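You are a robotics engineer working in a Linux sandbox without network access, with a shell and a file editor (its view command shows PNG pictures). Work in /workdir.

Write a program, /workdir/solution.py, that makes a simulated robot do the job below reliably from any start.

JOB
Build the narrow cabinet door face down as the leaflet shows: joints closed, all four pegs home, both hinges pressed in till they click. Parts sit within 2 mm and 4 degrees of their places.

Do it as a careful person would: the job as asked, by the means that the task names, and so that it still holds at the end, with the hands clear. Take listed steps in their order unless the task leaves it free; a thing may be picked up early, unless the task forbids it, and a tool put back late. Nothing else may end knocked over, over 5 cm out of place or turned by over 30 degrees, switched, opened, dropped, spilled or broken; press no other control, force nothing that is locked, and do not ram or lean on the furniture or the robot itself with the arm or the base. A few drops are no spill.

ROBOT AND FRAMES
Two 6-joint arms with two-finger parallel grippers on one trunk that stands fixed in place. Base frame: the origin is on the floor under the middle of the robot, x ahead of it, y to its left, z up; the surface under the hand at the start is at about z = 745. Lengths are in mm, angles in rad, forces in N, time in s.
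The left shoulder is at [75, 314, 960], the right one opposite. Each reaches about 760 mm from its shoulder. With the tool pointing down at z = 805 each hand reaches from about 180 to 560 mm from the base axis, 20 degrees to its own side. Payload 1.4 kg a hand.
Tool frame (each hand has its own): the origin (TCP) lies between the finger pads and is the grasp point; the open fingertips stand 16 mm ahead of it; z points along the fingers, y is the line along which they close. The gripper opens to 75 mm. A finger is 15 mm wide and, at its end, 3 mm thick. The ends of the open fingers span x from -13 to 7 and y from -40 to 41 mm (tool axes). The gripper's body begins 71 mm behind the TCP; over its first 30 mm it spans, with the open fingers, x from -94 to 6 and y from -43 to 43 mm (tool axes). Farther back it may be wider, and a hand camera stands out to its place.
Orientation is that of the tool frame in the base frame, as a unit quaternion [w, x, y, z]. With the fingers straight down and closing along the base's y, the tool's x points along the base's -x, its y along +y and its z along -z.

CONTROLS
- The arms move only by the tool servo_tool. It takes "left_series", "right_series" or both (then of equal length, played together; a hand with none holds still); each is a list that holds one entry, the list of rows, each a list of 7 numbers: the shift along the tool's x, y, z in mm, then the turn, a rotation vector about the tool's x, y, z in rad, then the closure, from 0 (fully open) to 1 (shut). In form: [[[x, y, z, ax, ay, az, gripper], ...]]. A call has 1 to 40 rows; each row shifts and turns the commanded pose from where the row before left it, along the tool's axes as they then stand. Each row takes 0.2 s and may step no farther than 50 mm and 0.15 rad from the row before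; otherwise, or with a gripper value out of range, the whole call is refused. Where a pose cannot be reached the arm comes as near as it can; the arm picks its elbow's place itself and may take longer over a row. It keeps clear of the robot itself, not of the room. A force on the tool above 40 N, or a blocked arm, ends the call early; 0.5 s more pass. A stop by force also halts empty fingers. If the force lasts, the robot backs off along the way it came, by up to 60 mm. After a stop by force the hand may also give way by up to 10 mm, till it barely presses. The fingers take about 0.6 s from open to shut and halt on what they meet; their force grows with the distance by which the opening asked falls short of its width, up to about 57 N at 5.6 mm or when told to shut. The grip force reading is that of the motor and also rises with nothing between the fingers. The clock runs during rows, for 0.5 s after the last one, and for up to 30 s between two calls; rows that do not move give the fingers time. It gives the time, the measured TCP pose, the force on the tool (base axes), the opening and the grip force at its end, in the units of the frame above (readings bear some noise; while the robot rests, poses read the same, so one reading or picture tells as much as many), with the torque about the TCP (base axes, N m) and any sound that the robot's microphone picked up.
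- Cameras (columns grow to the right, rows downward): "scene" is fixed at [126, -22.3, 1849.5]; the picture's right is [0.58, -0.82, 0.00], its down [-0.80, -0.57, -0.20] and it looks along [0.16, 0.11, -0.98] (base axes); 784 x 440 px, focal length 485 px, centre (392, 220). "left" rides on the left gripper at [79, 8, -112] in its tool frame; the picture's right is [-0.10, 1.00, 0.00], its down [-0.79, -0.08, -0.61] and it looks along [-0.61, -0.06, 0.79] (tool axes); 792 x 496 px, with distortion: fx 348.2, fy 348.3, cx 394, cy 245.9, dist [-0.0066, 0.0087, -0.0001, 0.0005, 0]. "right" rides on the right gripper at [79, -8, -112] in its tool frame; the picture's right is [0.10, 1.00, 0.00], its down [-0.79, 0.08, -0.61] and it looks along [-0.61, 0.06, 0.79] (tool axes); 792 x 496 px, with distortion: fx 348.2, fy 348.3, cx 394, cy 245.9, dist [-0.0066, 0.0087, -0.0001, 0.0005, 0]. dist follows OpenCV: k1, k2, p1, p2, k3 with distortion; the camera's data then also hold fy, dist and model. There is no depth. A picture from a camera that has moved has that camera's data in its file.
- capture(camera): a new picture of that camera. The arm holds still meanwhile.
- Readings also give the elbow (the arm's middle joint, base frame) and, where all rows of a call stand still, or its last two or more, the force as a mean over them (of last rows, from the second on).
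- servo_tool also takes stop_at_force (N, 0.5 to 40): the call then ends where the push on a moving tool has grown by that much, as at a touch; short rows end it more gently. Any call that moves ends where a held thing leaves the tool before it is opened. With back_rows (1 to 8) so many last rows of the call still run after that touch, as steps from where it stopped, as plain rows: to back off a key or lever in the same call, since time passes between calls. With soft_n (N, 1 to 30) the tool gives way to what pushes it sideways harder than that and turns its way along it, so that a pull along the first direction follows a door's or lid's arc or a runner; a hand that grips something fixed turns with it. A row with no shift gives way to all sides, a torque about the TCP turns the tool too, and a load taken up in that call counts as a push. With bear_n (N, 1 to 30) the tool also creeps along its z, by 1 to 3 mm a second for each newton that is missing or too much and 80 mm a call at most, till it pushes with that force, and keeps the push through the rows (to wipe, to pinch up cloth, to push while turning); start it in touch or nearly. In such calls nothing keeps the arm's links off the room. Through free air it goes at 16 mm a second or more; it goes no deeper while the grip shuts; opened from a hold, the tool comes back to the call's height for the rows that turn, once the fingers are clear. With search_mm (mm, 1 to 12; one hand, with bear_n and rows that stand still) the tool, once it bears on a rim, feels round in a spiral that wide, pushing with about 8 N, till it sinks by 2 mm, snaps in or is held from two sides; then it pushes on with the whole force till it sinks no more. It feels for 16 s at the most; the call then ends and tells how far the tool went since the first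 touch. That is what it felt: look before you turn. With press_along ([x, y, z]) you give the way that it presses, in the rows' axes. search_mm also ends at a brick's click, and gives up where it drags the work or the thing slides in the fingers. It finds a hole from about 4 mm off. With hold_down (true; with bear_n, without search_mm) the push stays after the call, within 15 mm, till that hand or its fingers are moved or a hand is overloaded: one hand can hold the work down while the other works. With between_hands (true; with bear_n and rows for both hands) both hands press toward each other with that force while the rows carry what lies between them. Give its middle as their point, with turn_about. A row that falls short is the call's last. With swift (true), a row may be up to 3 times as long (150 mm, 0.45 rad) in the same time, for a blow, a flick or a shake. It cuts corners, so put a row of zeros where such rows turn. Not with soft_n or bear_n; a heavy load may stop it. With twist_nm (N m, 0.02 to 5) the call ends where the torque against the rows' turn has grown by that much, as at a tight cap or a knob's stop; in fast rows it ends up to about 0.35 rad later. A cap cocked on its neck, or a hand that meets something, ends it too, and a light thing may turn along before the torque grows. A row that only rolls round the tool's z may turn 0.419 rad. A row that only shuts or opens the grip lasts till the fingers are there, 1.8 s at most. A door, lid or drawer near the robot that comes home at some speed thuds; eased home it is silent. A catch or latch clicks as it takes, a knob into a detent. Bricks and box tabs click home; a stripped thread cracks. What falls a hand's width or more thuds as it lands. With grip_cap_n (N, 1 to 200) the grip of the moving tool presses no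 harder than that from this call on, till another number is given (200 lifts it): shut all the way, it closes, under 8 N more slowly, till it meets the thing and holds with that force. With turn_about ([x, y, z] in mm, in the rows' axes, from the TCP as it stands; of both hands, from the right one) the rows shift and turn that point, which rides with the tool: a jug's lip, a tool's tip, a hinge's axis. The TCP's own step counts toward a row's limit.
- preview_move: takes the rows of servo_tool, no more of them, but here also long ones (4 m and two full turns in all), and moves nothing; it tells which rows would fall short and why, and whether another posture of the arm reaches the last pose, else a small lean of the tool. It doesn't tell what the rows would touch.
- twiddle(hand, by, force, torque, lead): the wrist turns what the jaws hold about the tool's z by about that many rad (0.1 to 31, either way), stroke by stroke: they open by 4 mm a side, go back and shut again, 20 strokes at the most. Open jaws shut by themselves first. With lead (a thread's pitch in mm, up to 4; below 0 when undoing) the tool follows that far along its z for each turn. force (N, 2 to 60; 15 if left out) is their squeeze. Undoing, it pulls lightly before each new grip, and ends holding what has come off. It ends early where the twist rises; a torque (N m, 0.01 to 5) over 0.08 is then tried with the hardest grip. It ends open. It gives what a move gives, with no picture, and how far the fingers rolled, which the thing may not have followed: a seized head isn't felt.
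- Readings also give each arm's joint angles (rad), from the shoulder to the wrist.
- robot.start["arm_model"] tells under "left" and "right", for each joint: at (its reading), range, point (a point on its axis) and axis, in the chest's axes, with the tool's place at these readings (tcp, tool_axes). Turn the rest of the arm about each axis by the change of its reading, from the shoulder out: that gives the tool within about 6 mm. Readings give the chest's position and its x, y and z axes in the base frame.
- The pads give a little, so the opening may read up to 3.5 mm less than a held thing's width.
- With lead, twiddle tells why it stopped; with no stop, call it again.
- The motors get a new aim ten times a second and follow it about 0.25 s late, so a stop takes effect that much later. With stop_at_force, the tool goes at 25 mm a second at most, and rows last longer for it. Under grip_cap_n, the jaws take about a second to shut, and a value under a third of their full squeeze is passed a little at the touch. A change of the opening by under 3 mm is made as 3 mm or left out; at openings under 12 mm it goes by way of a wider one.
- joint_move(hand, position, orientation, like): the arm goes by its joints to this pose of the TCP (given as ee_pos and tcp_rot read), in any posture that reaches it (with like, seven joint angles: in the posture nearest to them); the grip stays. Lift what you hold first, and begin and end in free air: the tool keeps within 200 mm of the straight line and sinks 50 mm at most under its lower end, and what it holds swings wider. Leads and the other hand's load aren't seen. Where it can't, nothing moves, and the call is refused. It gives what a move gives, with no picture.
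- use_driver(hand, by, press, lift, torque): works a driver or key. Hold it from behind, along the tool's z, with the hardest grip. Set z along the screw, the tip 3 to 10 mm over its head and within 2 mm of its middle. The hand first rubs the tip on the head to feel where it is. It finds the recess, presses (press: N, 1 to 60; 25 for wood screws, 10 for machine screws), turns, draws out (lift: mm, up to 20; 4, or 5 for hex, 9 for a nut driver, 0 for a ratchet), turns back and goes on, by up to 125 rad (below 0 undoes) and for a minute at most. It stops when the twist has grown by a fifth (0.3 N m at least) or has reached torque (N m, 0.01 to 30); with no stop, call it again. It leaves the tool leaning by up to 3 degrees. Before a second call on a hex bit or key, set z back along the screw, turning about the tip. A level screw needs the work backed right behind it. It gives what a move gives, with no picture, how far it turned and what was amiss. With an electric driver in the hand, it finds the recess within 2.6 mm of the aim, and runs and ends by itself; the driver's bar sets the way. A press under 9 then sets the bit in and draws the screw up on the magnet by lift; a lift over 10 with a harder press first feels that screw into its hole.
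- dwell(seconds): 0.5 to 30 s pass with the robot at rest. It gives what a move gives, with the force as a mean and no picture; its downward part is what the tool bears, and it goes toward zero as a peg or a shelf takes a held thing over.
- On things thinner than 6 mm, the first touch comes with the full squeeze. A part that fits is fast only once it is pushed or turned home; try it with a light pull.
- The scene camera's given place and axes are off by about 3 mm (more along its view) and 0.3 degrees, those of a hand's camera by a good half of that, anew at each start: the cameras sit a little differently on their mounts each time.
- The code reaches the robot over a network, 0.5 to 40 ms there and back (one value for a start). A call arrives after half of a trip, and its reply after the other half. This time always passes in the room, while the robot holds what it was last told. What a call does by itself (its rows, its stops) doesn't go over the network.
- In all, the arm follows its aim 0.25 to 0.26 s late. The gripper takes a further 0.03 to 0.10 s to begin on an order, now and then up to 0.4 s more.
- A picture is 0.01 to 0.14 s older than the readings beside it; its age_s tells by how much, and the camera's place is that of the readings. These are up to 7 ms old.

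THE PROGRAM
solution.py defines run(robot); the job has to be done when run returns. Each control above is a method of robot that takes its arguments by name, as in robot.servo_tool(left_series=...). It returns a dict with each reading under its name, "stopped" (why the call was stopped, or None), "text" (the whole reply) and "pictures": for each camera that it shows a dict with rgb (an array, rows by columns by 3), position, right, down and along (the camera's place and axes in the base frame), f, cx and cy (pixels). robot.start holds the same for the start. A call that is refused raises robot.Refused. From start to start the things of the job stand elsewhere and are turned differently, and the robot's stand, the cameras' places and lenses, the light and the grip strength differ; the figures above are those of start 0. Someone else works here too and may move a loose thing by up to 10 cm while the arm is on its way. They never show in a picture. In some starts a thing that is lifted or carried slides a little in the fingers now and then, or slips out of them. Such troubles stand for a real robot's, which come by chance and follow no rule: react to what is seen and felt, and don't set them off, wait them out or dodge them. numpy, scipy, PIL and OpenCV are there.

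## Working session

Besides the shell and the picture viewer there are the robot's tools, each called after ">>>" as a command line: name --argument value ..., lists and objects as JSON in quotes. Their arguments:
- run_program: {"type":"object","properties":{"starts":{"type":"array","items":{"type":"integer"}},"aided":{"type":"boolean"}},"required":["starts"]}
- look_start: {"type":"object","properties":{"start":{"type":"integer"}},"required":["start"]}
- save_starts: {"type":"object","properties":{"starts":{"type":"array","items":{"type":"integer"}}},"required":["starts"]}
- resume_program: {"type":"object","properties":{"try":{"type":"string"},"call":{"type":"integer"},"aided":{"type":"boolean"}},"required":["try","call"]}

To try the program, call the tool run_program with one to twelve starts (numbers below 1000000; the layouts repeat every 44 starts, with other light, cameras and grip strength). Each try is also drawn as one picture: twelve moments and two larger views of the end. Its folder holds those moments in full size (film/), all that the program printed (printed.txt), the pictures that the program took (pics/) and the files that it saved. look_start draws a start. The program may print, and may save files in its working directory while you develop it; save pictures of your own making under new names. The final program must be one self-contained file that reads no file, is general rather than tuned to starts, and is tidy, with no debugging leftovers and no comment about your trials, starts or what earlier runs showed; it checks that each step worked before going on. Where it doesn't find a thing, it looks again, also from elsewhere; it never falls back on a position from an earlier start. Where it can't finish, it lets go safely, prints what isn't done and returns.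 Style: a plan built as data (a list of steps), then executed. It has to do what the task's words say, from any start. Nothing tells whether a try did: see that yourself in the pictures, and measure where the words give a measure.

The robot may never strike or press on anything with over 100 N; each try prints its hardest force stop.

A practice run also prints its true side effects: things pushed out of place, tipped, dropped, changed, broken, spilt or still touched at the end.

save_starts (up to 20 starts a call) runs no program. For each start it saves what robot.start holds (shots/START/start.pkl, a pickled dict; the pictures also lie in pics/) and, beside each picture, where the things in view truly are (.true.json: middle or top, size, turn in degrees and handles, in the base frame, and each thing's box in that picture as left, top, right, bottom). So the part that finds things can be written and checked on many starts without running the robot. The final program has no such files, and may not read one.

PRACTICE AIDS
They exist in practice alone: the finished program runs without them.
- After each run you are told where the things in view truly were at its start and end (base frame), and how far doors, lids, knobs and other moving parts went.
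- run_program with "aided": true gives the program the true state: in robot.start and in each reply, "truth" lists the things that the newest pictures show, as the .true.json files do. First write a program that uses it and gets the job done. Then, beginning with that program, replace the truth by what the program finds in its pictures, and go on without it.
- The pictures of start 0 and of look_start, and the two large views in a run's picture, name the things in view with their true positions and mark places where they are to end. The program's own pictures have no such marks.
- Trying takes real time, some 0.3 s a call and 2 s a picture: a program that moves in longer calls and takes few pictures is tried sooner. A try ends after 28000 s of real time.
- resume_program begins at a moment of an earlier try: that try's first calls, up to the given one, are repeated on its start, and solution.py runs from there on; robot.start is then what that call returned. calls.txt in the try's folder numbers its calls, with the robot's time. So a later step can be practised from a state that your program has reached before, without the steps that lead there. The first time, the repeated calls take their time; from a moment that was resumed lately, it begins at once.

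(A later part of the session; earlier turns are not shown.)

```bash
cd /workdir && cat src/p3_vision.py src/p4_chart.py
```

```text
from p2_shapes import *
# ---------------------------------------------------------------- pictures


def camera_pose(picture):
    U, _, V = np.linalg.svd(np.c_[picture['right'], picture['down'], picture['along']])
    return pose(U @ V, picture['position'])


class View:
    """A hand camera's picture, with the places of the camera and of the hand that hides a part of it."""

    def __init__(self, picture, opening):
        self.focal = np.array([picture['f'], picture.get('fy', picture['f'])])
        self.centre = np.array([picture['cx'], picture['cy']])
        self.distortion = np.array(picture.get('dist', np.zeros(5)), float)
        self.colour = cv2.GaussianBlur(picture['rgb'].astype(np.float32), (0, 0), 0.8)
        self.grey = self.colour @ np.float32([0.3, 0.3, 0.4])
        self.tint = self.colour @ np.float32([1, 0, -1]) - self.grey * (self.colour.mean((0, 1)) @ np.float32([0.5, 0, -0.5]) / self.grey.mean())
        self.slopes = slopes(self.grey, 1.5)
        self.hand = hand_body(opening).solids[:3]
        self.camera = self.tool = np.eye(4)

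    @property
    def eye(self):
        return self.camera[:3, 3]

    def project(self, points):
        C = apply(inv(self.camera), points)
        x, y = C[..., 0] / np.maximum(C[..., 2], 1), C[..., 1] / np.maximum(C[..., 2], 1)
        k1, k2, p1, p2, k3 = self.distortion
        r = np.minimum(x * x + y * y, 2.5)
        g = 1 + r * (k1 + r * (k2 + r * k3))
        bent = [x * g + 2 * p1 * x * y + p2 * (r + 2 * x * x), y * g + p1 * (r + 2 * y * y) + 2 * p2 * x * y]
        return np.stack(bent, -1) * self.focal + self.centre

    def rays(self, pixels):
        K = np.array([[self.focal[0], 0, self.centre[0]], [0, self.focal[1], self.centre[1]], [0, 0, 1]])
        flat = cv2.undistortPoints(np.array(pixels, float).reshape(-1, 1, 2), K, self.distortion)[:, 0]
        return unit(np.c_[flat, np.ones(len(flat))] @ self.camera[:3, :3].T)

    def shows(self, points, others=(), grow=1.5):
        """Which points lie in the picture, behind neither the hand nor the other (place, solids)."""
        pixels = self.project(points)
        ok = ((pixels > 4) & (pixels < np.array(self.grey.shape[::-1]) - 5)).all(1)
        ok &= (points - self.eye) @ self.camera[:3, 2] > 15
        for T, solids in [(self.tool, self.hand), *others]:
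            local = inv(T)
            for s in solids:
                ok[ok] = ~s.hides(apply(local, self.eye), apply(local, points[ok]), grow - (solids is self.hand))
        return ok

    def paint(self, image, points, value):
        """Fills in the outline of a convex body."""
        points = points[(points - self.eye) @ self.camera[:3, 2] > 15]
        if len(points) > 2:
            cv2.fillConvexPoly(image, cv2.convexHull(np.int32(self.project(points).clip(-3000, 3000) + 0.5)), value)

    def sample(self, pixels, image=None):
        pixels = np.float32(pixels)
        return cv2.remap(self.grey if image is None else image, pixels[..., 0], pixels[..., 1], cv2.INTER_LINEAR,
                         borderMode=cv2.BORDER_REPLICATE)


def slopes(grey, blur, soft=3.0):
    """The gradient of a picture, with strong edges cut down to length one."""
    grey = cv2.GaussianBlur(grey, (0, 0), blur)
    G = np.stack([cv2.Sobel(grey, cv2.CV_32F, 1, 0), cv2.Sobel(grey, cv2.CV_32F, 0, 1)], -1) / 8
    return G / (np.linalg.norm(G, axis=2, keepdims=True) + soft)


def masked_blur(image, mask, blur):
    return cv2.GaussianBlur(image * mask, (0, 0), blur) / (cv2.GaussianBlur(mask, (0, 0), blur) + 1e-6)


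def grain(image, mask):
    """The power of a picture's slopes within a mask, and its two parts that have a direction."""
    gx, gy = (cv2.Sobel(image, cv2.CV_32F, *order) / 8 * mask for order in ((1, 0), (0, 1)))
    return cv2.GaussianBlur(np.dstack([gx * gx + gy * gy, gx * gx - gy * gy, 2 * gx * gy]), (0, 0), 1) * mask[..., None]


def faint_edges(view, board, tops):
    """For each pixel, the grain that stands out from the bare board or from the wood, and whether either shows there."""
    dark = sum(grain(masked_blur(image, board, 0.8) - masked_blur(image, board, 4), board) for image in (view.grey, view.tint))
    noise = 5 * np.median(dark[board > 0, 0]) + 0.05 if board.any() else 1.0
    bright = grain(np.log(masked_blur(view.grey, tops, 1) + 10), tops)
    return np.dstack([dark / (dark[..., :1] + np.float32(noise)) + bright / (bright[..., :1] + 0.0036), board + tops])


def peg_signs(view, field, middles, axis):
    """For pegs with these middles: how well the faint edges run along both sides and stop at both ends, and how much shows."""
    a, b = (np.float32(view.project(middles + end * axis)) for end in (-17.5, 17.5))
    mm = np.float32(view.focal[0] / np.maximum((middles - view.eye) @ view.camera[:3, 2], 15))[..., None]
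    along = unit(b - a)
    across = along[..., ::-1] * np.float32((1, -1))

    def read(spots):
        power, c, s, shown = np.moveaxis(sum(view.sample(spot, field) for spot in spots) / len(spots), -1, 0)
        return c * (across[..., 0] ** 2 - across[..., 1] ** 2) + 2 * s * across[..., 0] * across[..., 1], power, shown

    (left, _, shown), (right, _, more) = (read([a + t * (b - a) + side * mm * across for t in (0.05, 0.23, 0.41, 0.59, 0.77, 0.95)])
                                          for side in (3.3, -3.3))
    beyond = [read([end + mm * (way * d * along + side * across) for d in (4, 8) for side in (3.3, -3.3)]) for end, way in ((a, -1), (b, 1))]
    run_on = np.maximum(*[(edges + 0.01) / (seen + 0.1) for edges, _, seen in beyond]).clip(0)
    edges, power, _ = read([a - 0.5 * mm * along, b + 0.5 * mm * along])
    near, shown = np.clip((450 - np.linalg.norm(middles - view.eye, axis=-1)) / 150, 0, 1), (shown + more) / 2
    return near * ((left + right) / 2 - 0.15 * abs(left - right) + shown * (0.15 * (power - edges) - run_on)), near * shown


def contour(view, shape, T, others=()):
    """The shape's edge points in view: indices, pixels, normals, whether these point to the light, and their share of all."""
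    index, light = shape.seen_from(apply(inv(T), view.eye))
    points = apply(T, shape.edge[index])
    ok = view.shows(points, others)
    index, light, points = index[ok], light[ok], points[ok]
    pixels = view.project(points)
    along = view.project(points + 0.2 * shape.tangent[index] @ T[:3, :3].T) - pixels
    normals = unit(along[:, ::-1] * (1, -1))
    side = ((view.project(points + 0.2 * light @ T[:3, :3].T) - pixels) * normals).sum(1)
    signed = (abs(side) > 1e-4) & (shape.bright | (shape.kind[index] == Shape.HOLE))
    return index, pixels, normals * np.where(side < 0, -1, 1)[:, None], signed, ok.sum() / max(1, len(ok))


def nearest_edges(view, pixels, normals, signed, reach):
    """For each point, how far along its normal the picture has an edge, and how strong that is."""
    steps = np.arange(-reach - 1.5, reach + 1.6, 0.5)
    line = pixels[:, None] + steps[None, :, None] * normals[:, None]
    profile, tint = view.sample(line), view.sample(line, view.tint)
    scale = np.sqrt((profile[:, 4:] + profile[:, :-4]) / 200 + 0.15)
    rise, change = (profile[:, 4:] - profile[:, :-4]) / scale, (tint[:, 4:] - tint[:, :-4]) / scale
    rise, steps = np.where(signed[:, None], np.maximum(rise, -0.25 * rise), np.hypot(rise, change)), steps[2:-2]
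    middle = rise[:, 1:-1]
    peaks = (middle >= rise[:, :-2]) & (middle > rise[:, 2:])
    merit = np.where(peaks, middle / (middle + 25) * np.exp(-0.5 * (steps[1:-1] / (0.8 * reach)) ** 2), 0)
    k, rows = merit.argmax(1) + 1, np.arange(len(pixels))
    a, b, c = rise[rows, k - 1], rise[rows, k], rise[rows, k + 1]
    offset = steps[k] + 0.25 * np.clip((a - c) / np.minimum(a - 2 * b + c, -1e-6), -2, 2)
    return offset, np.where(merit.max(1) > 0, b, 0)


def balance(normals):
    """Weights that give each direction of edge about the same say."""
    weights = 1 / (((normals @ normals.T) ** 16).sum(1) + 0.06 * len(normals))
    return weights / weights.sum()


class Fit:
    """A shape's place in a picture; info and pull are the curvature and the slope of the edges' evidence there.

    The score is the share of its edge points that the picture bears out; merit asks for edges of all
    directions, and trust also for most of the shape to be in view.
    """

    def __init__(self, T, score=0.0, merit=0.0, count=0, shown=0.0, info=np.zeros((6, 6)), pull=np.zeros(6)):
        self.T, self.score, self.count, self.shown, self.info, self.pull = T, score, count, shown, info, pull
        self.merit, self.trust = merit, merit * (0.4 + 0.6 * shown)


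def refine(view, shape, T, prior, spread, others=(), reaches=(7, 5, 3, 2, 2)):
    """Draws the shape from T onto the picture's edges, held to prior by the covariance spread."""
    held = np.zeros((7, 7))
    held[:6, :6], held[6, 6] = np.linalg.inv(spread), 16.0
    bloom = 0.0
    for reach in reaches:
        index, pixels, normals, signed, shown = contour(view, shape, T, others)
        if len(index) < 12:
            return Fit(T)
        offset, rise = nearest_edges(view, pixels, normals, signed, reach)
        strength = np.clip((rise / shape.contrast - 4) / 16, 0, 1)
        found = pixels + offset[:, None] * normals
        for _ in range(3):
            points = apply(T, shape.edge[index])
            pixels = view.project(points)
            moves = np.stack([((view.project(points + 0.1 * axis) - pixels) * normals).sum(1) * 10 for axis in np.eye(3)], 1)
            J = np.c_[moves, np.cross(points - T[:3, 3], moves), -1.0 * signed]
            miss = ((found - pixels) * normals).sum(1) + bloom * signed
            weight = 0.4 * strength / (1 + (miss / (0.22 * reach)) ** 2) ** 2
            H = J.T @ (J * weight[:, None])
            step = np.linalg.solve(H + held, J.T @ (weight * miss) - held @ np.r_[gap(prior, T), bloom])
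            T, bloom = nudge(T, step), bloom + step[6]
    agreed = strength * np.exp(-0.5 * (miss - J @ step) ** 2 / (0.65 + 0.1 * (moves ** 2).sum(1)))
    info = H[:6, :6] - np.outer(H[:6, 6], H[6, :6]) / (H[6, 6] + held[6, 6])
    return Fit(T, agreed.mean(), agreed @ balance(normals), len(index), shown, info, held[:6, :6] @ gap(prior, T))


def slide(view, shape, T, reach, others=(), keep=2, share=0.0):
    """The best matches, as (merit, place), of the shape shifted across the picture by up to reach pixels."""
    index, pixels, normals, signed, shown = contour(view, shape, T, others)
    if len(index) < 12 or shown < share:
        return []
    some = np.unique(np.linspace(0, len(index) - 1, 140).astype(int))
    u, v = np.round(pixels[some]).astype(int).T[:, :, None, None]
    shifts = np.arange(-reach, reach + 1, 2)
    height, width = view.grey.shape
    G = view.slopes[np.clip(v + shifts[:, None], 0, height - 1), np.clip(u + shifts, 0, width - 1)]
    n = np.float32(normals[some])[:, None, None]
    match = G[..., 0] * n[..., 0] + G[..., 1] * n[..., 1]
    merit = np.tensordot(balance(normals[some]), np.where(signed[some, None, None], np.maximum(match, 0), match) ** 2, 1)
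    rows, columns = np.nonzero(merit >= cv2.dilate(merit, np.ones((5, 5))))
    middle = apply(T, shape.edge[index].mean(0))
    pixel, matches = view.project(middle), []
    for k in np.argsort(-merit[rows, columns])[:keep]:
        a, b = view.rays([pixel, pixel + (shifts[columns[k]], shifts[rows[k]])])
        matches.append((merit[rows[k], columns[k]], pose(T[:3, :3], T[:3, 3] + (b - a) * np.linalg.norm(middle - view.eye))))
    return matches


def locate(view, shape, guesses, spread, reach, others=(), keep=3):
    """The best fit of the shape near any of the guessed places."""
    matches = [(merit, T, guess) for guess in guesses for merit, T in slide(view, shape, guess, reach, others, min(keep, 3))]
    fits = [refine(view, shape, T, guess, spread, others) for _, T, guess in sorted(matches, key=lambda m: -m[0])[:keep]]
    return max(fits, key=lambda fit: fit.score, default=Fit(guesses[0]))


def sight_mount(start, hand):
    """The camera in the tool frame, corrected by where it sees its own fingers."""
    opening = start[hand + '_opening']
    view = View(start['pictures'][hand], opening)
    view.camera, view.hand = inv(forward(hand, read_joints(start, hand))) @ camera_pose(start['pictures'][hand]), []
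    fingers = Outline([(FINGER_OUTLINE + (0, opening / 2, 0)) * (1, s, 1) for s in (1, -1)])
    spread = variances(2.5, 2.5, 2.5, 0.003, 0.003, 0.003)
    fit = locate(view, fingers, [at(-0.55 * d, 0, 0.83 * d) for d in range(-6, 7, 2)], spread, 16, (), 7)
    fit = refine(view, fingers, fit.T, np.eye(4), spread, (), (3, 2))
    return inv(fit.T) @ view.camera if fit.score > 0.5 else view.camera


def variances(*sigmas):
    return np.diag(np.square(np.array(sigmas, float)))
from p3_vision import *
# ---------------------------------------------------------------- where the arms and the things truly are

OFFSETS, WANDER, PLAY, FLEX, SAG, BASE, FLANGE = (slice(6 * k, 6 * k + 6) for k in range(7))
ARM_SIGMA = np.r_[0.02, 0.04, 0.04, 0.05, 0.04, 0.04,
                  0.0007, 0.001, 0.001, 0.0015, 0.0015, 0.0015,
                  [0.003] * 6,
                  0.04, 0.01, 0.02, 0.015, 0.03, 0.03,
                  0.01, 0.02, 0.02, 0.02, 0.01, 0.005,
                  5, 5, 7, 0.015, 0.015, 0.003,
                  2.5, 2.5, 2.5, 0.015, 0.015, 0.02]
AT_EASE = np.zeros((2, 6))
FIT_NOISE = variances(0.12, 0.12, 0.2, 0.002, 0.002, 0.001)


class Chart:
    """A Kalman filter over the errors of both arms and the places of the things that their cameras see."""

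    def __init__(self, start):
        self.mount = {hand: sight_mount(start, hand) for hand in SIDE}
        self.errors = {hand: np.zeros(len(ARM_SIGMA)) for hand in SIDE}
        for errors in self.errors.values():
            errors[PLAY], errors[FLEX] = (-0.003, -0.001, -0.001, -0.001, -0.002, -0.001), (-0.14, -0.026, -0.06, -0.04, -0.11, -0.04)
        self.slots = {hand: np.arange(len(ARM_SIGMA)) + k * len(ARM_SIGMA) for k, hand in enumerate(SIDE)}
        self.P = np.diag(np.tile(ARM_SIGMA, 2) ** 2)
        self.things = []

    def ends(self, hand):
        """The corrections at the arm's foot and at its tool."""
        x, shoulder = self.errors[hand], at(60, 300 * SIDE[hand], 960)
        return nudge(shoulder, x[BASE]) @ inv(shoulder), nudge(np.eye(4), x[FLANGE])

    def frames(self, hand, q, effort=AT_EASE):
        """The true tool and joints, and the joints' loads, at the readings q; effort is each joint's last way and its strain."""
        x, load = self.errors[hand], loads(hand, q)
        true = q + x[OFFSETS] + x[WANDER] + x[PLAY] * effort[0] + x[FLEX] * effort[1] + x[SAG] * load
        foot, flange = self.ends(hand)
        return foot @ forward(hand, true) @ flange, true, load

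    def tool(self, hand, q, effort=AT_EASE):
        return self.frames(hand, q, effort)[0]

    def rough_joints(self, hand, T):
        """The readings, but for the sag, at which the tool truly is at T, which may be a stack of poses."""
        foot, flange = self.ends(hand)
        return inverse(hand, inv(foot) @ T @ inv(flange)) - self.errors[hand][OFFSETS] - self.errors[hand][WANDER]

    def joints(self, hand, T):
        """The joint readings at which the tool truly is at T, or None."""
        q = rough = self.rough_joints(hand, T)
        if np.isnan(q).any():
            return None
        for _ in range(2):
            q = rough - self.errors[hand][SAG] * loads(hand, q)
        return q

    def sensitivity(self, hand, q, effort, point):
        """How a point that rides with the camera moves with each error of the arm."""
        tool, true, load = self.frames(hand, q, effort)
        J = jacobian(hand, true, (point - tool[:3, 3]) @ forward(hand, true)[:3, :3])

        def rigid(origin, R):
            return np.hstack([np.vstack([R, np.zeros((3, 3))]), levers([origin] * 3, R.T, point)])

        return np.hstack([J, J, J * effort[0], J * effort[1], J * load, rigid(links(hand, q)[0], np.eye(3)),
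                          rigid(tool, tool[:3, :3])])

    def travelled(self, hand, distance):
        """The part of the error that belongs to a posture fades as the arm leaves it."""
        kept, index = np.exp(-distance / 0.8 - min(0.12, 20 * distance)), self.slots[hand][WANDER]
        self.errors[hand][WANDER] *= kept
        self.P[index] *= kept
        self.P[:, index] *= kept
        self.P[index, index] += (1 - kept ** 2) * ARM_SIGMA[WANDER] ** 2

    def doubt(self, hand):
        index = self.slots[hand][WANDER]
        self.P[index, index] += (2 * ARM_SIGMA[WANDER]) ** 2

    def put(self, thing, T, spread):
        """Forgets what was known of the thing's place."""
        if thing not in self.things:
            self.things.append(thing)
            self.slots[thing] = len(self.P) + np.arange(6)
            self.P = np.pad(self.P, (0, 6))
        index = self.slots[thing]
        thing.T = T
        self.P[index] = self.P[:, index] = 0
        self.P[np.ix_(index, index)] = spread

    def tie(self, thing, other, spread, offset=np.eye(4)):
        """Puts the thing at an offset from the other one, as uncertain as that and by spread more."""
        self.put(thing, other.T @ offset, spread)
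        copy = np.eye(len(self.P))
        copy[np.ix_(self.slots[thing], self.slots[other])] = carried(other.T, thing.T)
        self.P = copy @ self.P @ copy.T

    def loosen(self, thing, spread):
        self.P[np.ix_(self.slots[thing], self.slots[thing])] += spread

    def jolt(self, things, spread):
        """Allows for the things having moved as one, about the first of them."""
        G = np.zeros((len(self.P), 6))
        for thing in things:
            G[self.slots[thing]] = carried(things[0].T, thing.T)
        self.P += G @ spread @ G.T

    def relation(self, view, thing):
        J = np.zeros((6, len(self.P)))
        J[:, self.slots[view.arm]] = -self.sensitivity(view.arm, view.q, view.effort, thing.T[:3, 3])
        J[:, self.slots[thing]] = np.eye(6)
        return J

    def spread(self, view, thing):
        """The covariance of the thing's place as seen from this view's camera."""
        J = self.relation(view, thing)
        return J @ self.P @ J.T + FIT_NOISE

    def aim(self, view):
        view.tool = self.tool(view.arm, view.q, view.effort)
        view.camera = view.tool @ self.mount[view.arm]

    def surprise(self, view, thing, fit):
        """How many standard deviations the fit lies from what was expected."""
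        S = self.spread(view, thing)
        shift = S @ np.linalg.solve(fit.info @ S + np.eye(6), fit.info @ gap(thing.T, fit.T) + fit.pull)
        return np.sqrt(shift @ np.linalg.solve(S, shift))

    def update(self, view, thing, fit):
        seen, done = inv(view.camera) @ fit.T, np.zeros(len(self.P))
        for _ in range(3):
            J = self.relation(view, thing)
            gain = self.P @ J.T @ np.linalg.inv(fit.info @ (J @ self.P @ J.T + FIT_NOISE) + np.eye(6))
            step = gain @ (fit.info @ (gap(thing.T, view.camera @ seen) + J @ done) + fit.pull) - done
            done += step
            for hand in SIDE:
                self.errors[hand] += step[self.slots[hand]]
            for other in self.things:
                other.T = nudge(other.T, step[self.slots[other]])
            self.aim(view)
        self.P -= gain @ fit.info @ J @ self.P
        self.P = (self.P + self.P.T) / 2
```

```bash
cd /workdir && ls runs/046_start403/pics | grep png | awk -F_ '$1>=300' | tr '\n' ' '; awk '$1>=330 && $1<=360' runs/046_start403/calls.txt | cut -c1-120 | tr '\n' ';'; cat mont.py
```

```text
307_right.png 318_right.png 321_right.png 325_right.png 345_right.png 350_left.png 352_left.png 357_left.png 359_left.png 367_left.png 369_left.png 371_left.png 374_left.png 376_left.png 378_left.png 380_left.png 382_left.png 387_right.png 389_right.png 391_right.png 393_right.png 397_right.png 399_right.png 403_left.png 407_right.png 412_left.png 414_left.png 416_left.png 419_left.png 421_left.png 424_left.png 426_left.png 430_right.png 432_right.png 434_right.png 439_left.png 441_left.png 443_left.png 445_left.png 449_right.png 452_right.png 454_right.png 456_right.png 462_left.png 464_left.png 466_left.png 469_left.png 471_left.png 473_left.png 476_left.png 478_left.png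 482_right.png 484_right.png 487_right.png 489_right.png 492_right.png 494_right.png 498_left.png 502_right.png 507_left.png 509_left.png 511_left.png 514_left.png 516_left.png 518_left.png 520_left.png 525_right.png 527_right.png 529_right.png 533_left.png 535_left.png 537_left.png 539_left.png 544_right.png 546_right.png 548_right.png 550_right.png 556_left.png 558_left.png 560_left.png 562_left.png 565_left.png 567_left.png 570_left.png 572_left.png 576_right.png 578_right.png 580_right.png 583_right.png 587_right.png 589_right.png 593_left.png 597_right.png 601_left.png 603_left.png 605_left.png 609_left.png 611_left.png 613_left.png 615_left.png 619_right.png 621_right.png 623_right.png 627_left.png 629_left.png 632_left.png 634_left.png 638_right.png 640_right.png 642_right.png 644_right.png 330 574.4 s capture;331 581.6 s servo_tool;332 581.7 s capture;333 589.4 s servo_tool;334 589.4 s capture;335 596.0 s servo_tool;336 596.0 s capture;337 601.0 s servo_tool;338 601.0 s capture;339 610.2 s servo_tool;340 610.3 s capture;341 615.0 s servo_tool;342 615.0 s capture;343 623.3 s servo_tool;344 624.0 s joint_move;345 627.2 s servo_tool;346 627.2 s capture;347 631.7 s servo_tool;348 631.7 s capture;349 640.4 s servo_tool;350 640.4 s capture;351 645.3 s servo_tool;352 645.4 s capture;353 654.8 s servo_tool;354 661.9 s servo_tool;355 662.0 s capture;356 666.0 s servo_tool;357 666.0 s capture;358 671.9 s servo_tool;359 672.6 s joint_move;360 678.4 s servo_tool;import cv2,sys,numpy as np
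def mont(files,out,cols=2,scale=1.0,crop=None,rot=False):
    ims=[]
    for f in files:
        im=cv2.imread(f) if isinstance(f,str) else f
        if crop: im=im[crop[1]:crop[3],crop[0]:crop[2]]
        if rot: im=im[::-1,::-1].copy()
        if scale!=1: im=cv2.resize(im,None,fx=scale,fy=scale,interpolation=cv2.INTER_CUBIC if scale>1 else cv2.INTER_AREA)
        if isinstance(f,str): cv2.putText(im,f.split('/')[-1][:-4],(3,14),0,0.5,(0,255,255),1)
        ims.append(im)
    h=max(i.shape[0] for i in ims);w=max(i.shape[1] for i in ims)
    ims=[cv2.copyMakeBorder(i,0,h-i.shape[0],0,w-i.shape[1],0) for i in ims]
    while len(ims)%cols: ims.append(np.zeros_like(ims[0]))
    cv2.imwrite(out,np.vstack([np.hstack(ims[i:i+cols]) for i in range(0,len(ims),cols)]))
if __name__=='__main__':
    import argparse
    a=argparse.ArgumentParser();a.add_argument('f',nargs='+');a.add_argument('-c',type=int,default=2);a.add_argument('-s',type=float,default=1);a.add_argument('-k');a.add_argument('-o',default='/workdir/v/a.png');a.add_argument('-r',action='store_true')
    a=a.parse_args()
    mont(a.f,a.o,a.c,a.s,[int(x) for x in a.k.split(',')] if a.k else None,a.r)
```

```bash
cd /workdir && P=runs/046_start403/pics; python3 mont.py $P/359_left.png $P/367_left.png $P/369_left.png $P/371_left.png $P/374_left.png $P/376_left.png -c 2
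```

```text
(no output)
```

View /workdir/v/a.png

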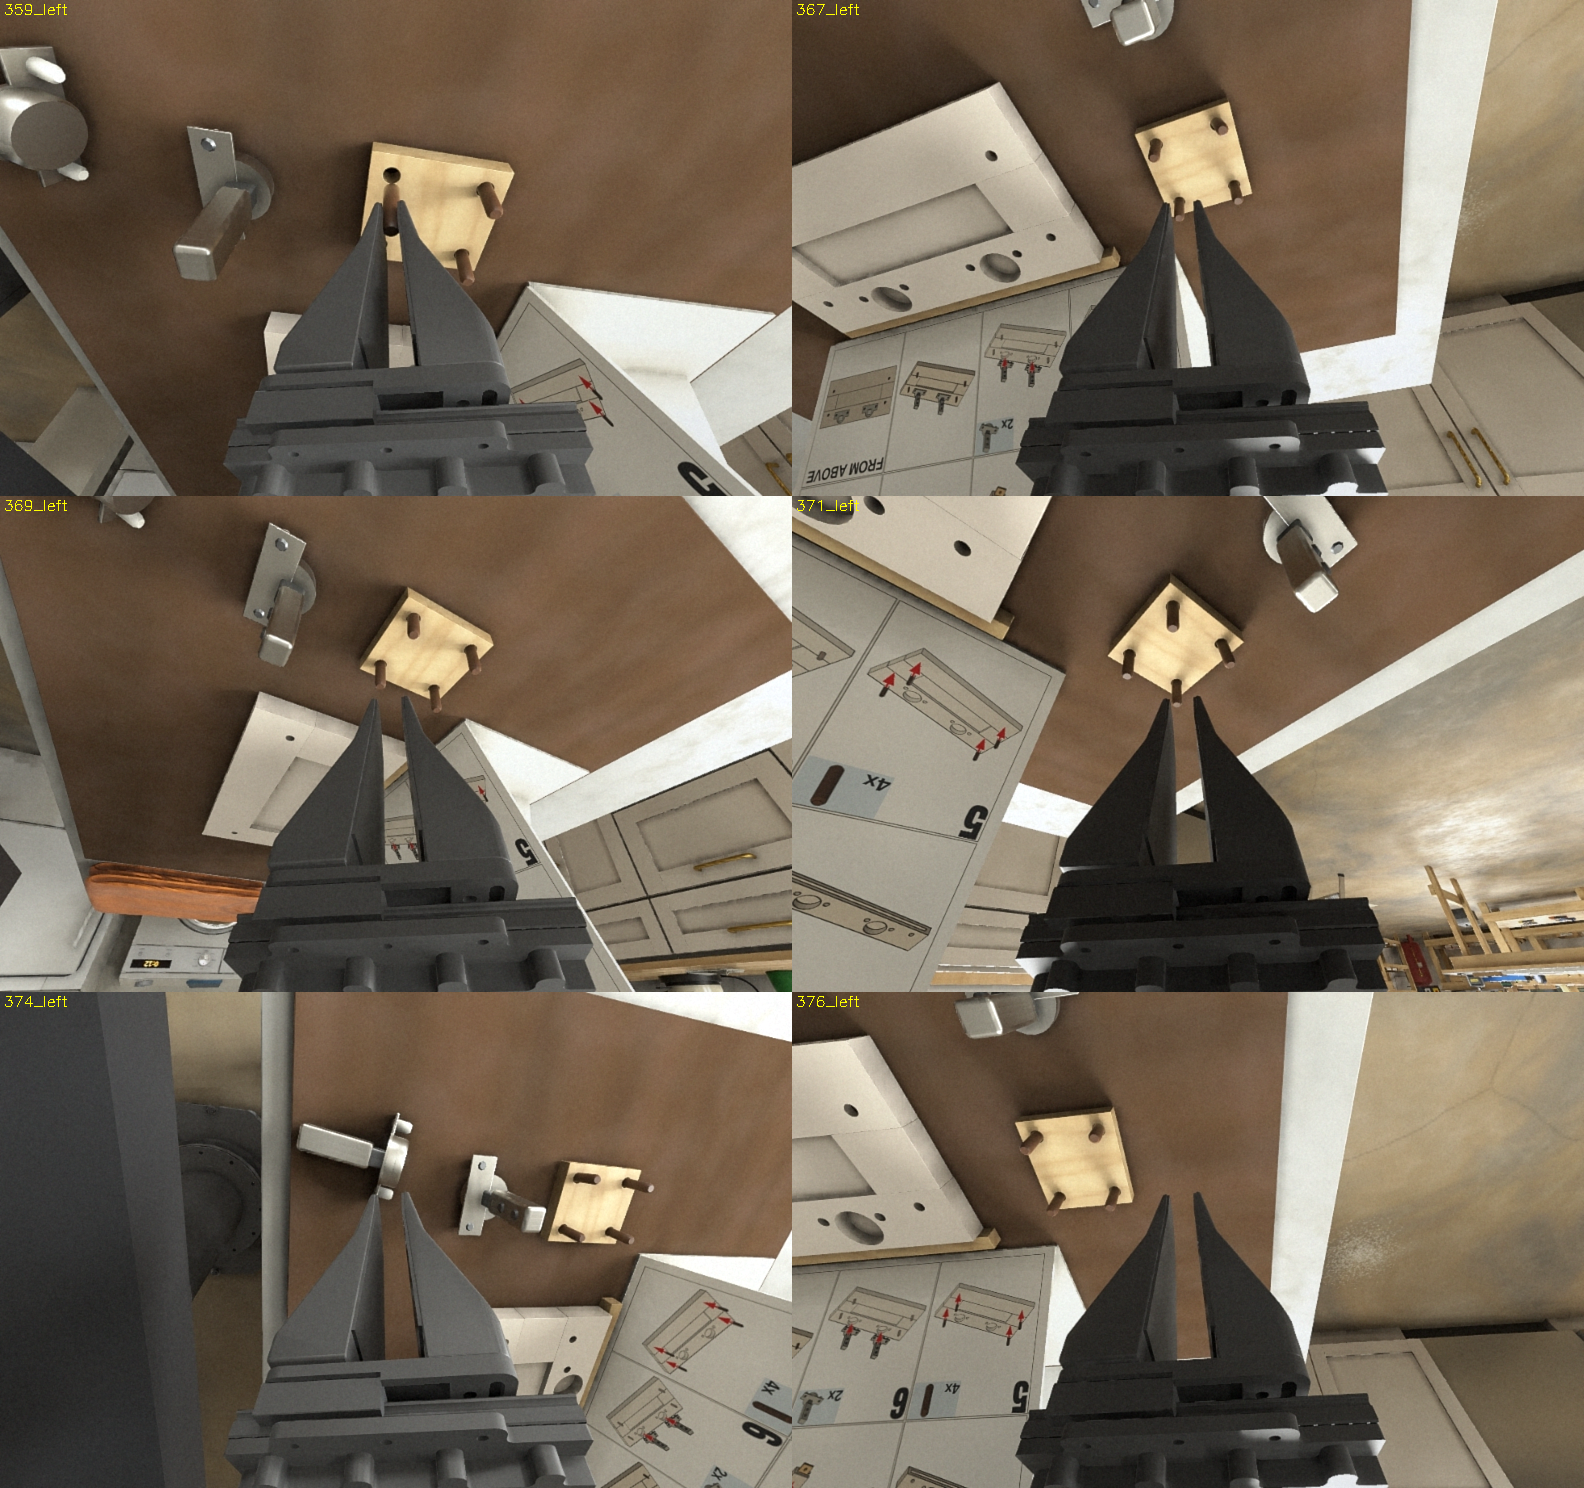

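```bash
cd /workdir && for r in 045_start312 045_start313 045_start314 045_start316 045_start319 045_start320 045_start321 045_start323; do echo == $r; grep -A2 -e '\] gauge ' runs/$r/notes.txt | grep -e '\] gauge ' -e TRUTH -e slid | cut -c1-170; grep 'ckpt s10' runs/$r/notes.txt; done; grep -l 'ckpt s10' runs/04[345]*/notes.txt | tr '\n' ' '; cat off.py | head -40
```

```text
== 045_start312
[906] gauge 1.19 0.00 [-2.  2.] True
[906] TRUTH boredsti [504, 97, 763] y0 t0; plainsti [404, 98, 763] y180 t0; doorpan [456, 95, 760] y0 t0; sub-pcov [531, 389, 461] y90 t0;
[923] gauge -8.77 -9.96 [2. 2.] True
[923] TRUTH boredsti [505, 87, 763] y0 t0; plainsti [404, 87, 763] y180 t0; doorpan [455, 89, 760] y0 t0; sub-pcov [531, 389, 461] y90 t0;
[923] slid -4.50 10.10 {1: 0.0, -1: np.float64(0.14381152038555456)}
[950] gauge -6.12 2.65 [-0.65 -0.65] True
[950] TRUTH boredsti [505, 90, 763] y0 t0; plainsti [404, 90, 763] y180 t0; doorpan [455, 89, 760] y0 t0; sub-pcov [531, 389, 461] y90 t0;
[950] slid 2.00 1.71 {1: np.float64(-0.9395179241681622), -1: np.float64(0.14381152038555456)}
[904] ckpt s10 call 904
== 045_start313
== 045_start314
== 045_start316
[841] gauge 0.61 0.00 [-2.  2.] True
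[841] TRUTH boredsti [555, 96, 763] y0 t0; plainsti [455, 96, 763] y180 t0; doorpan [506, 97, 760] y1 t0;
[861] gauge -10.23 -10.84 [2. 2.] True
[861] TRUTH boredsti [555, 86, 763] y0 t0; plainsti [455, 86, 763] y180 t0; doorpan [505, 88, 760] y0 t0;
[861] slid -4.50 11.56 {1: 0.0, -1: np.float64(0.7200945630863007)}
[887] gauge -6.25 3.98 [-1.98 -1.98] True
[887] TRUTH boredsti [555, 89, 763] y0 t0; plainsti [455, 89, 763] y180 t0; doorpan [505, 88, 760] y0 t0;
[887] slid 2.00 2.72 {1: np.float64(-1.2613412390823013), -1: np.float64(0.7200945630863007)}
[914] gauge -8.86 -2.61 [0.63 0.63] True
[914] TRUTH boredsti [555, 87, 763] y0 t0; plainsti [455, 86, 763] y180 t0; doorpan [505, 88, 760] y0 t0;
[914] slid -1.98 2.50 {1: np.float64(-1.2613412390823013), -1: np.float64(-0.11010803871963093)}
[839] ckpt s10 call 839
== 045_start319
[679] gauge -0.03 0.00 [-2.  2.] True
[679] TRUTH boredsti [460, 61, 763] y0 t0; plainsti [360, 61, 763] y180 t0; doorpan [410, 59, 760] y-1 t0; sub-pcov [481, 339, 461] y90 t0;
[698] gauge 5.67 5.70 [-2. -2.] True
[698] TRUTH boredsti [461, 66, 763] y-1 t0; plainsti [360, 67, 763] y179 t0; doorpan [410, 64, 760] y-1 t0; sub-pcov [481, 339, 461] y90 t0;
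[698] slid 4.50 5.06 {1: np.float64(-0.6365321017602596), -1: 0.0}
[724] gauge 2.44 -3.23 [1.23 1.23] True
[724] TRUTH boredsti [461, 63, 763] y0 t0; plainsti [360, 64, 763] y179 t0; doorpan [410, 64, 760] y-1 t0; sub-pcov [481, 339, 461] y90 t0;
[724] slid -2.00 2.81 {1: np.float64(-0.6365321017602596), -1: np.float64(-0.4196502618634126)}
[736] gauge 2.59 0.15 [1.07 1.07] True
[736] TRUTH boredsti [461, 63, 763] y0 t0; plainsti [360, 64, 763] y179 t0; doorpan [410, 64, 760] y-1 t0; sub-pcov [481, 339, 461] y90 t0;
[736] slid 1.23 0.28 {1: np.float64(0.12682869078031422), -1: np.float64(-0.4196502618634126)}
[675] ckpt s10 call 675
== 045_start320
[797] gauge 0.23 0.00 [-2.  2.] True
[797] TRUTH boredsti [456, 96, 763] y0 t0; plainsti [356, 96, 763] y180 t0; doorpan [405, 96, 760] y0 t0;
[814] gauge -4.66 -4.89 [2. 2.] True
[814] TRUTH boredsti [456, 91, 763] y0 t0; plainsti [355, 91, 763] y180 t0; doorpan [405, 93, 760] y0 t0;
[814] slid -4.50 5.07 {1: 0.0, -1: np.float64(0.18286449739813548)}
[830] gauge -4.33 0.33 [1.67 1.67] True
[830] TRUTH boredsti [456, 91, 763] y0 t0; plainsti [355, 91, 763] y180 t0; doorpan [405, 93, 760] y0 t0;
[830] slid 2.00 1.70 {1: np.float64(1.3712380357633336), -1: np.float64(0.18286449739813548)}
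[863] gauge -0.62 3.72 [-2. -2.] True
[863] TRUTH boredsti [456, 95, 763] y0 t0; plainsti [355, 95, 763] y180 t0; doorpan [405, 93, 760] y0 t0;
[863] slid 1.67 3.63 {1: np.float64(-0.0825317016807996), -1: np.float64(0.18286449739813548)}
[887] gauge -3.13 -2.51 [0.51 0.51] True
[887] TRUTH boredsti [456, 92, 763] y0 t0; plainsti [355, 93, 763] y180 t0; doorpan [405, 93, 760] y0 t0;
[887] slid -2.00 2.83 {1: np.float64(-0.0825317016807996), -1: np.float64(0.31162775442181845)}
[795] ckpt s10 call 795
== 045_start321
[811] gauge -0.59 0.00 [-2.  2.] True
[811] TRUTH boredsti [506, -5, 763] y0 t0; plainsti [405, -6, 763] y180 t0; doorpan [456, -7, 760] y0 t0;
[831] gauge 5.17 5.76 [-2. -2.] True
[831] TRUTH boredsti [506, 1, 763] y0 t0; plainsti [405, 1, 763] y180 t0; doorpan [456, -2, 760] y0 t0;
[831] slid 4.50 5.56 {1: np.float64(-0.19510355646980493), -1: 0.0}
[853] gauge 3.67 -1.50 [-0.5 -0.5] True
[853] TRUTH boredsti [506, 0, 763] y0 t0; plainsti [405, 0, 763] y180 t0; doorpan [456, -2, 760] y0 t0;
[853] slid -2.00 1.72 {1: np.float64(-0.19510355646980493), -1: np.float64(0.21671266533903544)}
[807] ckpt s10 call 807
== 045_start323
[1149] gauge 3.50 0.00 [-2.  2.] True
[1149] TRUTH boredsti [542, 98, 763] y-1 t0; plainsti [441, 100, 763] y179 t0; doorpan [493, 99, 760] y-1 t0;
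[1170] gauge -2.36 -5.86 [2. 2.] True
[1170] TRUTH boredsti [542, 93, 763] y-1 t0; plainsti [441, 95, 763] y179 t0; doorpan [493, 96, 760] y-1 t0;
[1170] slid -4.50 4.58 {1: 0.0, -1: np.float64(-1.2789053559340129)}
[1198] gauge 0.28 2.65 [-0.65 -0.65] True
[1198] TRUTH boredsti [542, 95, 763] y-1 t0; plainsti [441, 97, 763] y179 t0; doorpan [493, 96, 760] y-1 t0;
[1198] slid 2.00 2.11 {1: np.float64(-0.5387213683064633), -1: np.float64(-1.2789053559340129)}
[1143] ckpt s10 call 1143
runs/044_start300/notes.txt runs/044_start303/notes.txt runs/044_start308/notes.txt runs/045_start312/notes.txt runs/045_start315/notes.txt runs/045_start316/notes.txt runs/045_start318/notes.txt runs/045_start319/notes.txt runs/045_start320/notes.txt runs/045_start321/notes.txt runs/045_start322/notes.txt runs/045_start323/notes.txt from devrun import *
import devrun
class Dummy:
    start={}; Refused=Exception
def ck(path): return begin(Dummy(),'/workdir/runs/'+path+'.ckpt')[0]
def at_call(run,ck_,n):
    """state of a run at a picture, roughly: chart from the checkpoint, places from the shot"""
    J=ck(run+'/'+ck_); L=pickle.load(open(f'/workdir/runs/{run}/log.pkl','rb'))
    s=max((s for s in L['shots'] if s['n']<=n and s['things']),key=lambda s:s['n']); r=[r for k,_,r in L['log'] if k<=s['n']][-1]
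    for a in J.arms: a.reply=r; a.q=read_joints(r,a.hand); a.aim=a.q+a.leads(a.q)[0]; a.load=None
    left=[t for t in J.things+[J.bench] if t.known]
    for name,T,sc,h in s['things']:
        t=next((t for t in left if t.name==name),None)
        if t is None: continue
        left.remove(t); t.T=T
        if h: a=J.arms[s['arm']=='left']; a.load=t; a.hold=inv(s['tool'])@T; a.width=a.opening
    return J,s
```

```bash
cd /workdir && awk '/ckpt s10/{f=1} f' runs/045_start316/notes.txt | grep -v TRUTH | cut -c1-190 | head -60; awk '/ckpt s10/{f=1} f' runs/045_start312/notes.txt | grep -v TRUTH | cut -c1-190 | head -16
```

```text
[839] ckpt s10 call 839
[839] STEP panel centred 0 1.82
[841] gauge 0.61 0.00 [-2.  2.] True
[841] push left 70 [ 0.57  0.   -0.82] [-14.89   0.    20.8 ]
[847] shove 9.50 0.00 [ 0.8 -9.5  0.7 -3.2 -6.8 -0.4] [0. 0. 0.] [ 1.2   0.43 -0.75]
[848] shove 7.95 0.00 [-0.1 -8.   2.  -2.1 -4.2 -9.2] [0. 0. 0.] [-2.28 -0.77  1.03]
[849] shove 5.65 0.00 [ 1.  -5.6  1.9 -2.2 -3.2 -1. ] [0. 0. 0.] [-2.42 -0.2   0.49]
[850] shove 4.81 0.50 [-0.1 -4.8  1.9 -1.5 -0.4 -3.6] [0. 0. 0.] [-1.86 -0.66  0.57]
[851] shove 4.30 1.09 [-0.3 -4.3  2.2 -2.8 -0.2 -9.7] [0. 0. 0.] [-2.53 -2.23  1.06]
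[852] shove 4.33 1.09 [ 1.3 -4.3  0.8 -3.6 -6.  -1.8] [0. 0. 0.] [ 0.5  -1.59  0.98]
[853] shove 3.78 1.78 [-0.5 -3.8  0.3 -4.2  0.4 -4.3] [0. 0. 0.] [-1.75 -2.41  0.62]
[854] shove 3.95 2.59 [ -0.6  -4.    0.8  -3.5  -1.8 -12.8] [0. 0. 0.] [-2.81 -2.63  0.54]
[855] shove 2.60 2.59 [ 0.  -2.6  1.  -3.1 -1.3 -5.4] [0. 0. 0.] [-2.17 -3.2   0.76]
[856] shove 2.23 3.54 [ 0.7 -2.2  1.3 -0.8 -2.1 -3.8] [0. 0. 0.] [-2.23 -2.99  0.77]
[857] shove -7.06 2.83 [ 1.9  7.1 -1.4 18.1 -6.8  5.9] [0. 0. 0.] [-0.08 -2.31  1.19]
[861] gauge -10.23 -10.84 [2. 2.] True
[861] slid -4.50 11.56 {1: 0.0, -1: np.float64(0.7200945630863007)}
[861] push right 70 [ 0.57  0.   -0.82] [-14.89   0.    20.8 ]
[868] shove 7.95 0.00 [-0.   7.9 -0.1 14.8 -4.1  3.7] [0. 0. 0.] [0.59 0.31 0.08]
[869] shove 4.74 0.00 [-1.5  4.7 -0.5  4.7  4.6  5.5] [0. 0. 0.] [-1.46 -0.19  0.1 ]
[870] shove 2.03 0.00 [ 0.8  2.   0.3  4.7 -2.7  5.1] [0. 0. 0.] [ 1.87  0.91 -0.26]
[871] shove 1.87 0.15 [-0.1  1.9 -0.4  5.4 -4.2  4.8] [0. 0. 0.] [ 2.32  1.34 -0.54]
[872] shove 1.51 0.31 [ 0.2  1.5  0.3  4.5 -2.1  5.5] [0. 0. 0.] [-0.42  1.12 -0.56]
[873] shove 1.15 0.47 [-1.2  1.1  0.8  4.3  0.5  4.1] [0. 0. 0.] [ 2.57  2.6  -0.97]
[874] shove 1.16 0.65 [-1.6  1.1  0.4  3.9  2.1  4.3] [0. 0. 0.] [-2.37  0.72  0.76]
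[875] shove 1.59 0.83 [-0.8  1.6 -1.   2.2  7.7  4.6] [0. 0. 0.] [-2.84  0.59  1.03]
[876] shove 1.65 1.03 [ 0.1  1.6 -1.3  3.6 -1.3  4.4] [0. 0. 0.] [ 2.85  2.08 -0.55]
[877] shove 0.57 1.03 [-0.1  0.6 -0.9  4.  -0.1  0.6] [0. 0. 0.] [ 2.51  2.73 -0.32]
[878] shove 0.70 1.23 [ 0.3  0.7 -0.3  4.2 -0.3  0.3] [0. 0. 0.] [-0.08  1.83 -0.63]
[879] shove 0.68 1.45 [-0.1  0.7 -0.3  3.8 -0.2  3.2] [0. 0. 0.] [ 0.02  1.86 -0.86]
[880] shove 0.88 1.67 [ 0.   0.9 -0.1  4.2 -1.   4.7] [0. 0. 0.] [ 0.08  2.57 -0.46]
[881] shove -0.72 1.67 [-5.1 -0.8 -3.4 -0.3 14.4  1.5] [0. 0. 0.] [ 2.21  2.87 -0.47]
[887] gauge -6.25 3.98 [-1.98 -1.98] True
[887] slid 2.00 2.72 {1: np.float64(-1.2613412390823013), -1: np.float64(0.7200945630863007)}
[887] push left 70 [ 0.57  0.   -0.82] [-14.89   0.    20.8 ]
[891] shove 8.82 0.00 [-0.3 -8.8 -0.9 -1.8  2.1 -1.1] [0. 0. 0.] [ 1.   -0.22 -0.72]
[892] shove 6.73 0.00 [ 0.7 -6.7  1.3 -1.5 -2.  -0.5] [0. 0. 0.] [ 0.35 -0.22 -0.63]
[893] shove 4.21 0.00 [-0.3 -4.2 -0.2  0.2  1.5 -1.3] [0. 0. 0.] [-2.21 -0.34  0.58]
[894] shove 2.56 0.00 [-0.4 -2.6 -0.1  0.1  0.6 -1.5] [0. 0. 0.] [-2.53 -1.02  0.84]
[895] shove 2.68 0.15 [-1.6 -2.7 -0.1 -0.1  4.5 -3.3] [0. 0. 0.] [-2.57 -1.02  0.78]
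[896] shove 1.81 0.31 [-1.2 -1.8 -0.1 -0.4  2.5 -5.5] [0. 0. 0.] [-2.6  -1.74  0.61]
[897] shove 1.80 0.47 [  2.9  -1.7  -0.1  -0.1 -14.2  -5.6] [0. 0. 0.] [-1.56 -2.06  0.83]
[898] shove 1.77 0.47 [ 0.5 -1.8  0.  -0.9 -3.1 -2.7] [0. 0. 0.] [-2.02 -1.76  0.57]
[899] shove 2.01 0.65 [-0.6 -2.   0.  -1.1 -0.4 -6.6] [0. 0. 0.] [-2.04 -1.54  0.26]
[900] shove 2.13 0.83 [-0.4 -2.1  1.  -1.5  0.4 -7.4] [0. 0. 0.] [-2.24 -2.39  0.67]
[901] shove 2.26 1.03 [-0.4 -2.3  0.3 -2.   2.1 -5.8] [0. 0. 0.] [-0.06 -1.93  0.88]
[902] shove 1.88 1.23 [ 0.3 -1.9 -0.4 -2.3 -0.4 -3. ] [0. 0. 0.] [ 2.07 -1.82 -0.18]
[903] shove 2.04 1.45 [-0.5 -2.   0.1 -2.8  1.  -3.3] [0. 0. 0.] [ 2.14 -1.62 -0.52]
[904] shove 2.19 1.67 [-0.5 -2.2  0.1 -3.3  1.  -3.5] [0. 0. 0.] [ 2.49 -2.05 -0.39]
[905] shove 1.97 1.91 [-1.1 -2.   0.  -1.7  3.3 -3.6] [0. 0. 0.] [ 2.3  -1.54 -0.48]
[906] shove 2.09 2.16 [ 0.4 -2.1  0.  -2.  -4.6 -8.1] [0. 0. 0.] [ 2.11 -1.67 -0.41]
[907] shove 1.92 2.42 [-1.7 -2.  -0.7 -0.6  4.2 -3.8] [0. 0. 0.] [ 1.88 -1.75 -0.75]
[908] shove 1.04 2.42 [ 2.2 -1.   3.2 -0.8 -6.9 -6.3] [0. 0. 0.] [-0.66 -2.21 -0.5 ]
[909] shove 0.44 2.42 [-0.4 -0.4 -0.7  2.3 -1.5 -1. ] [0. 0. 0.] [ 0.38 -2.52  0.99]
[910] shove 0.20 2.70 [-0.5 -0.2  0.2  4.1  0.7 -4.6] [0. 0. 0.] [-2.26 -2.86  0.56]
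[914] gauge -8.86 -2.61 [0.63 0.63] True
[914] slid -1.98 2.50 {1: np.float64(-1.2613412390823013), -1: np.float64(-0.11010803871963093)}
[914] PASSED panel centred
[914] ckpt s11 call 914
[916] END [] time 1618.00 cpu 207.09
[904] ckpt s10 call 904
[904] STEP panel centred 0 1.82
[906] gauge 1.19 0.00 [-2.  2.] True
[906] push left 70 [ 0.5   0.   -0.87] [-14.82   0.    20.99]
[911] shove 9.45 0.00 [ 0.4 -9.5 -0.7 -4.5 -6.4  3.6] [0. 0. 0.] [0.09 0.34 0.39]
[912] shove 6.84 0.00 [-0.2 -6.8 -0.2 -6.   2.1 -4.4] [0. 0. 0.] [-1.97 -0.48  0.63]
[913] shove 5.47 0.00 [-1.2 -5.5 -0.9 -1.5  3.9 -8.1] [0. 0. 0.] [ 1.44 -0.97 -0.73]
[914] shove 5.65 0.50 [-1.2 -5.6 -0.9 -1.5  4.1 -8.2] [0. 0. 0.] [ 2.03 -1.3  -1.3 ]
[915] shove 5.96 1.09 [-1.6 -5.9 -0.8 -2.5  5.4 -8.6] [0. 0. 0.] [ 1.24 -1.24 -0.99]
[916] shove 4.79 1.78 [-1.  -4.8 -0.9 -0.4  3.4 -6.7] [0. 0. 0.] [ 1.18 -1.61 -1.11]
[917] shove 4.09 2.59 [-1.1 -4.1 -0.6  0.4  0.8 -9.8] [0. 0. 0.] [ 1.24 -2.67 -1.26]
[918] shove 3.86 3.54 [ -1.5  -3.8  -0.9   1.    1.1 -11.3] [0. 0. 0.] [-0.01 -3.63 -3.73]
[919] shove -5.60 2.83 [-0.2  5.6 -1.1 20.2  1.2  2.8] [0. 0. 0.] [-0.32 -2.87 -0.83]
[923] gauge -8.77 -9.96 [2. 2.] True
[923] slid -4.50 10.10 {1: 0.0, -1: np.float64(0.14381152038555456)}
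[923] push right 70 [ 0.57  0.   -0.82] [-14.89   0.    20.8 ]
```

```bash
cd /workdir && grep -h -e 'met something' runs/04[2345]*/notes.txt | wc -l; grep -e 'met something' runs/04[2345]*/notes.txt | cut -c1-120; grep -B1 -e 'was blocked' -e 'blocked' runs/04[345]*/notes.txt | grep -e SETBACK | cut -c1-200; cat runs/046_start410/printed.txt runs/046_start408/printed.txt| cut -c1-220; grep -n STIFFNESS src/p1_geometry.py
```

```text
1
runs/045_start314/notes.txt:[780] SETBACK the left hand has met something 
runs/045_start320/notes.txt:[165] SETBACK the right arm was stopped: stopped in row 7 (right hand): the arm was blocked; the commanded pose is now the measured one 
runs/045_start320/notes.txt:[250] SETBACK the right arm was stopped: stopped in row 5 (right hand): the arm was blocked; the commanded pose is now the measured one 
runs/045_start320/notes.txt:[252] SETBACK the right arm was stopped: stopped in row 11 (right hand): the arm was blocked; the commanded pose is now the measured one 
Setback: the left arm was stopped: stopped in row 6 (left hand): the held thing left the tool; the commanded pose is now the measured one
Setback: the left hand has met something
Setback: the left hand has met something
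Setback: the left hand has met something
Setback: the left hand has met something
Setback: the left arm was stopped: stopped in row 5 (left hand): the held thing left the tool; the commanded pose is now the measured one
Setback: the hinge is not safe in the hand
Setback: the hinge is not safe in the hand
Setback: the left arm was stopped: stopped in row 6 (left hand): the held thing left the tool; the commanded pose is now the measured one
The door is built.
Setback: the rail is not where it was
Setback: the right arm was stopped: stopped in row 7 (right hand): the arm was blocked; the commanded pose is now the measured one
Setback: the right arm was stopped: stopped in row 7 (right hand): the arm was blocked; the commanded pose is now the measured one
Setback: the right arm was stopped: stopped in row 5 (right hand): the arm was blocked; the commanded pose is now the measured one
Setback: the right arm was stopped: stopped in row 10 (right hand): the arm was blocked; the commanded pose is now the measured one
The door is built.
121:STIFFNESS = np.array([80.0, 80.0, 80.0, 10.0, 10.0, 10.0])
```

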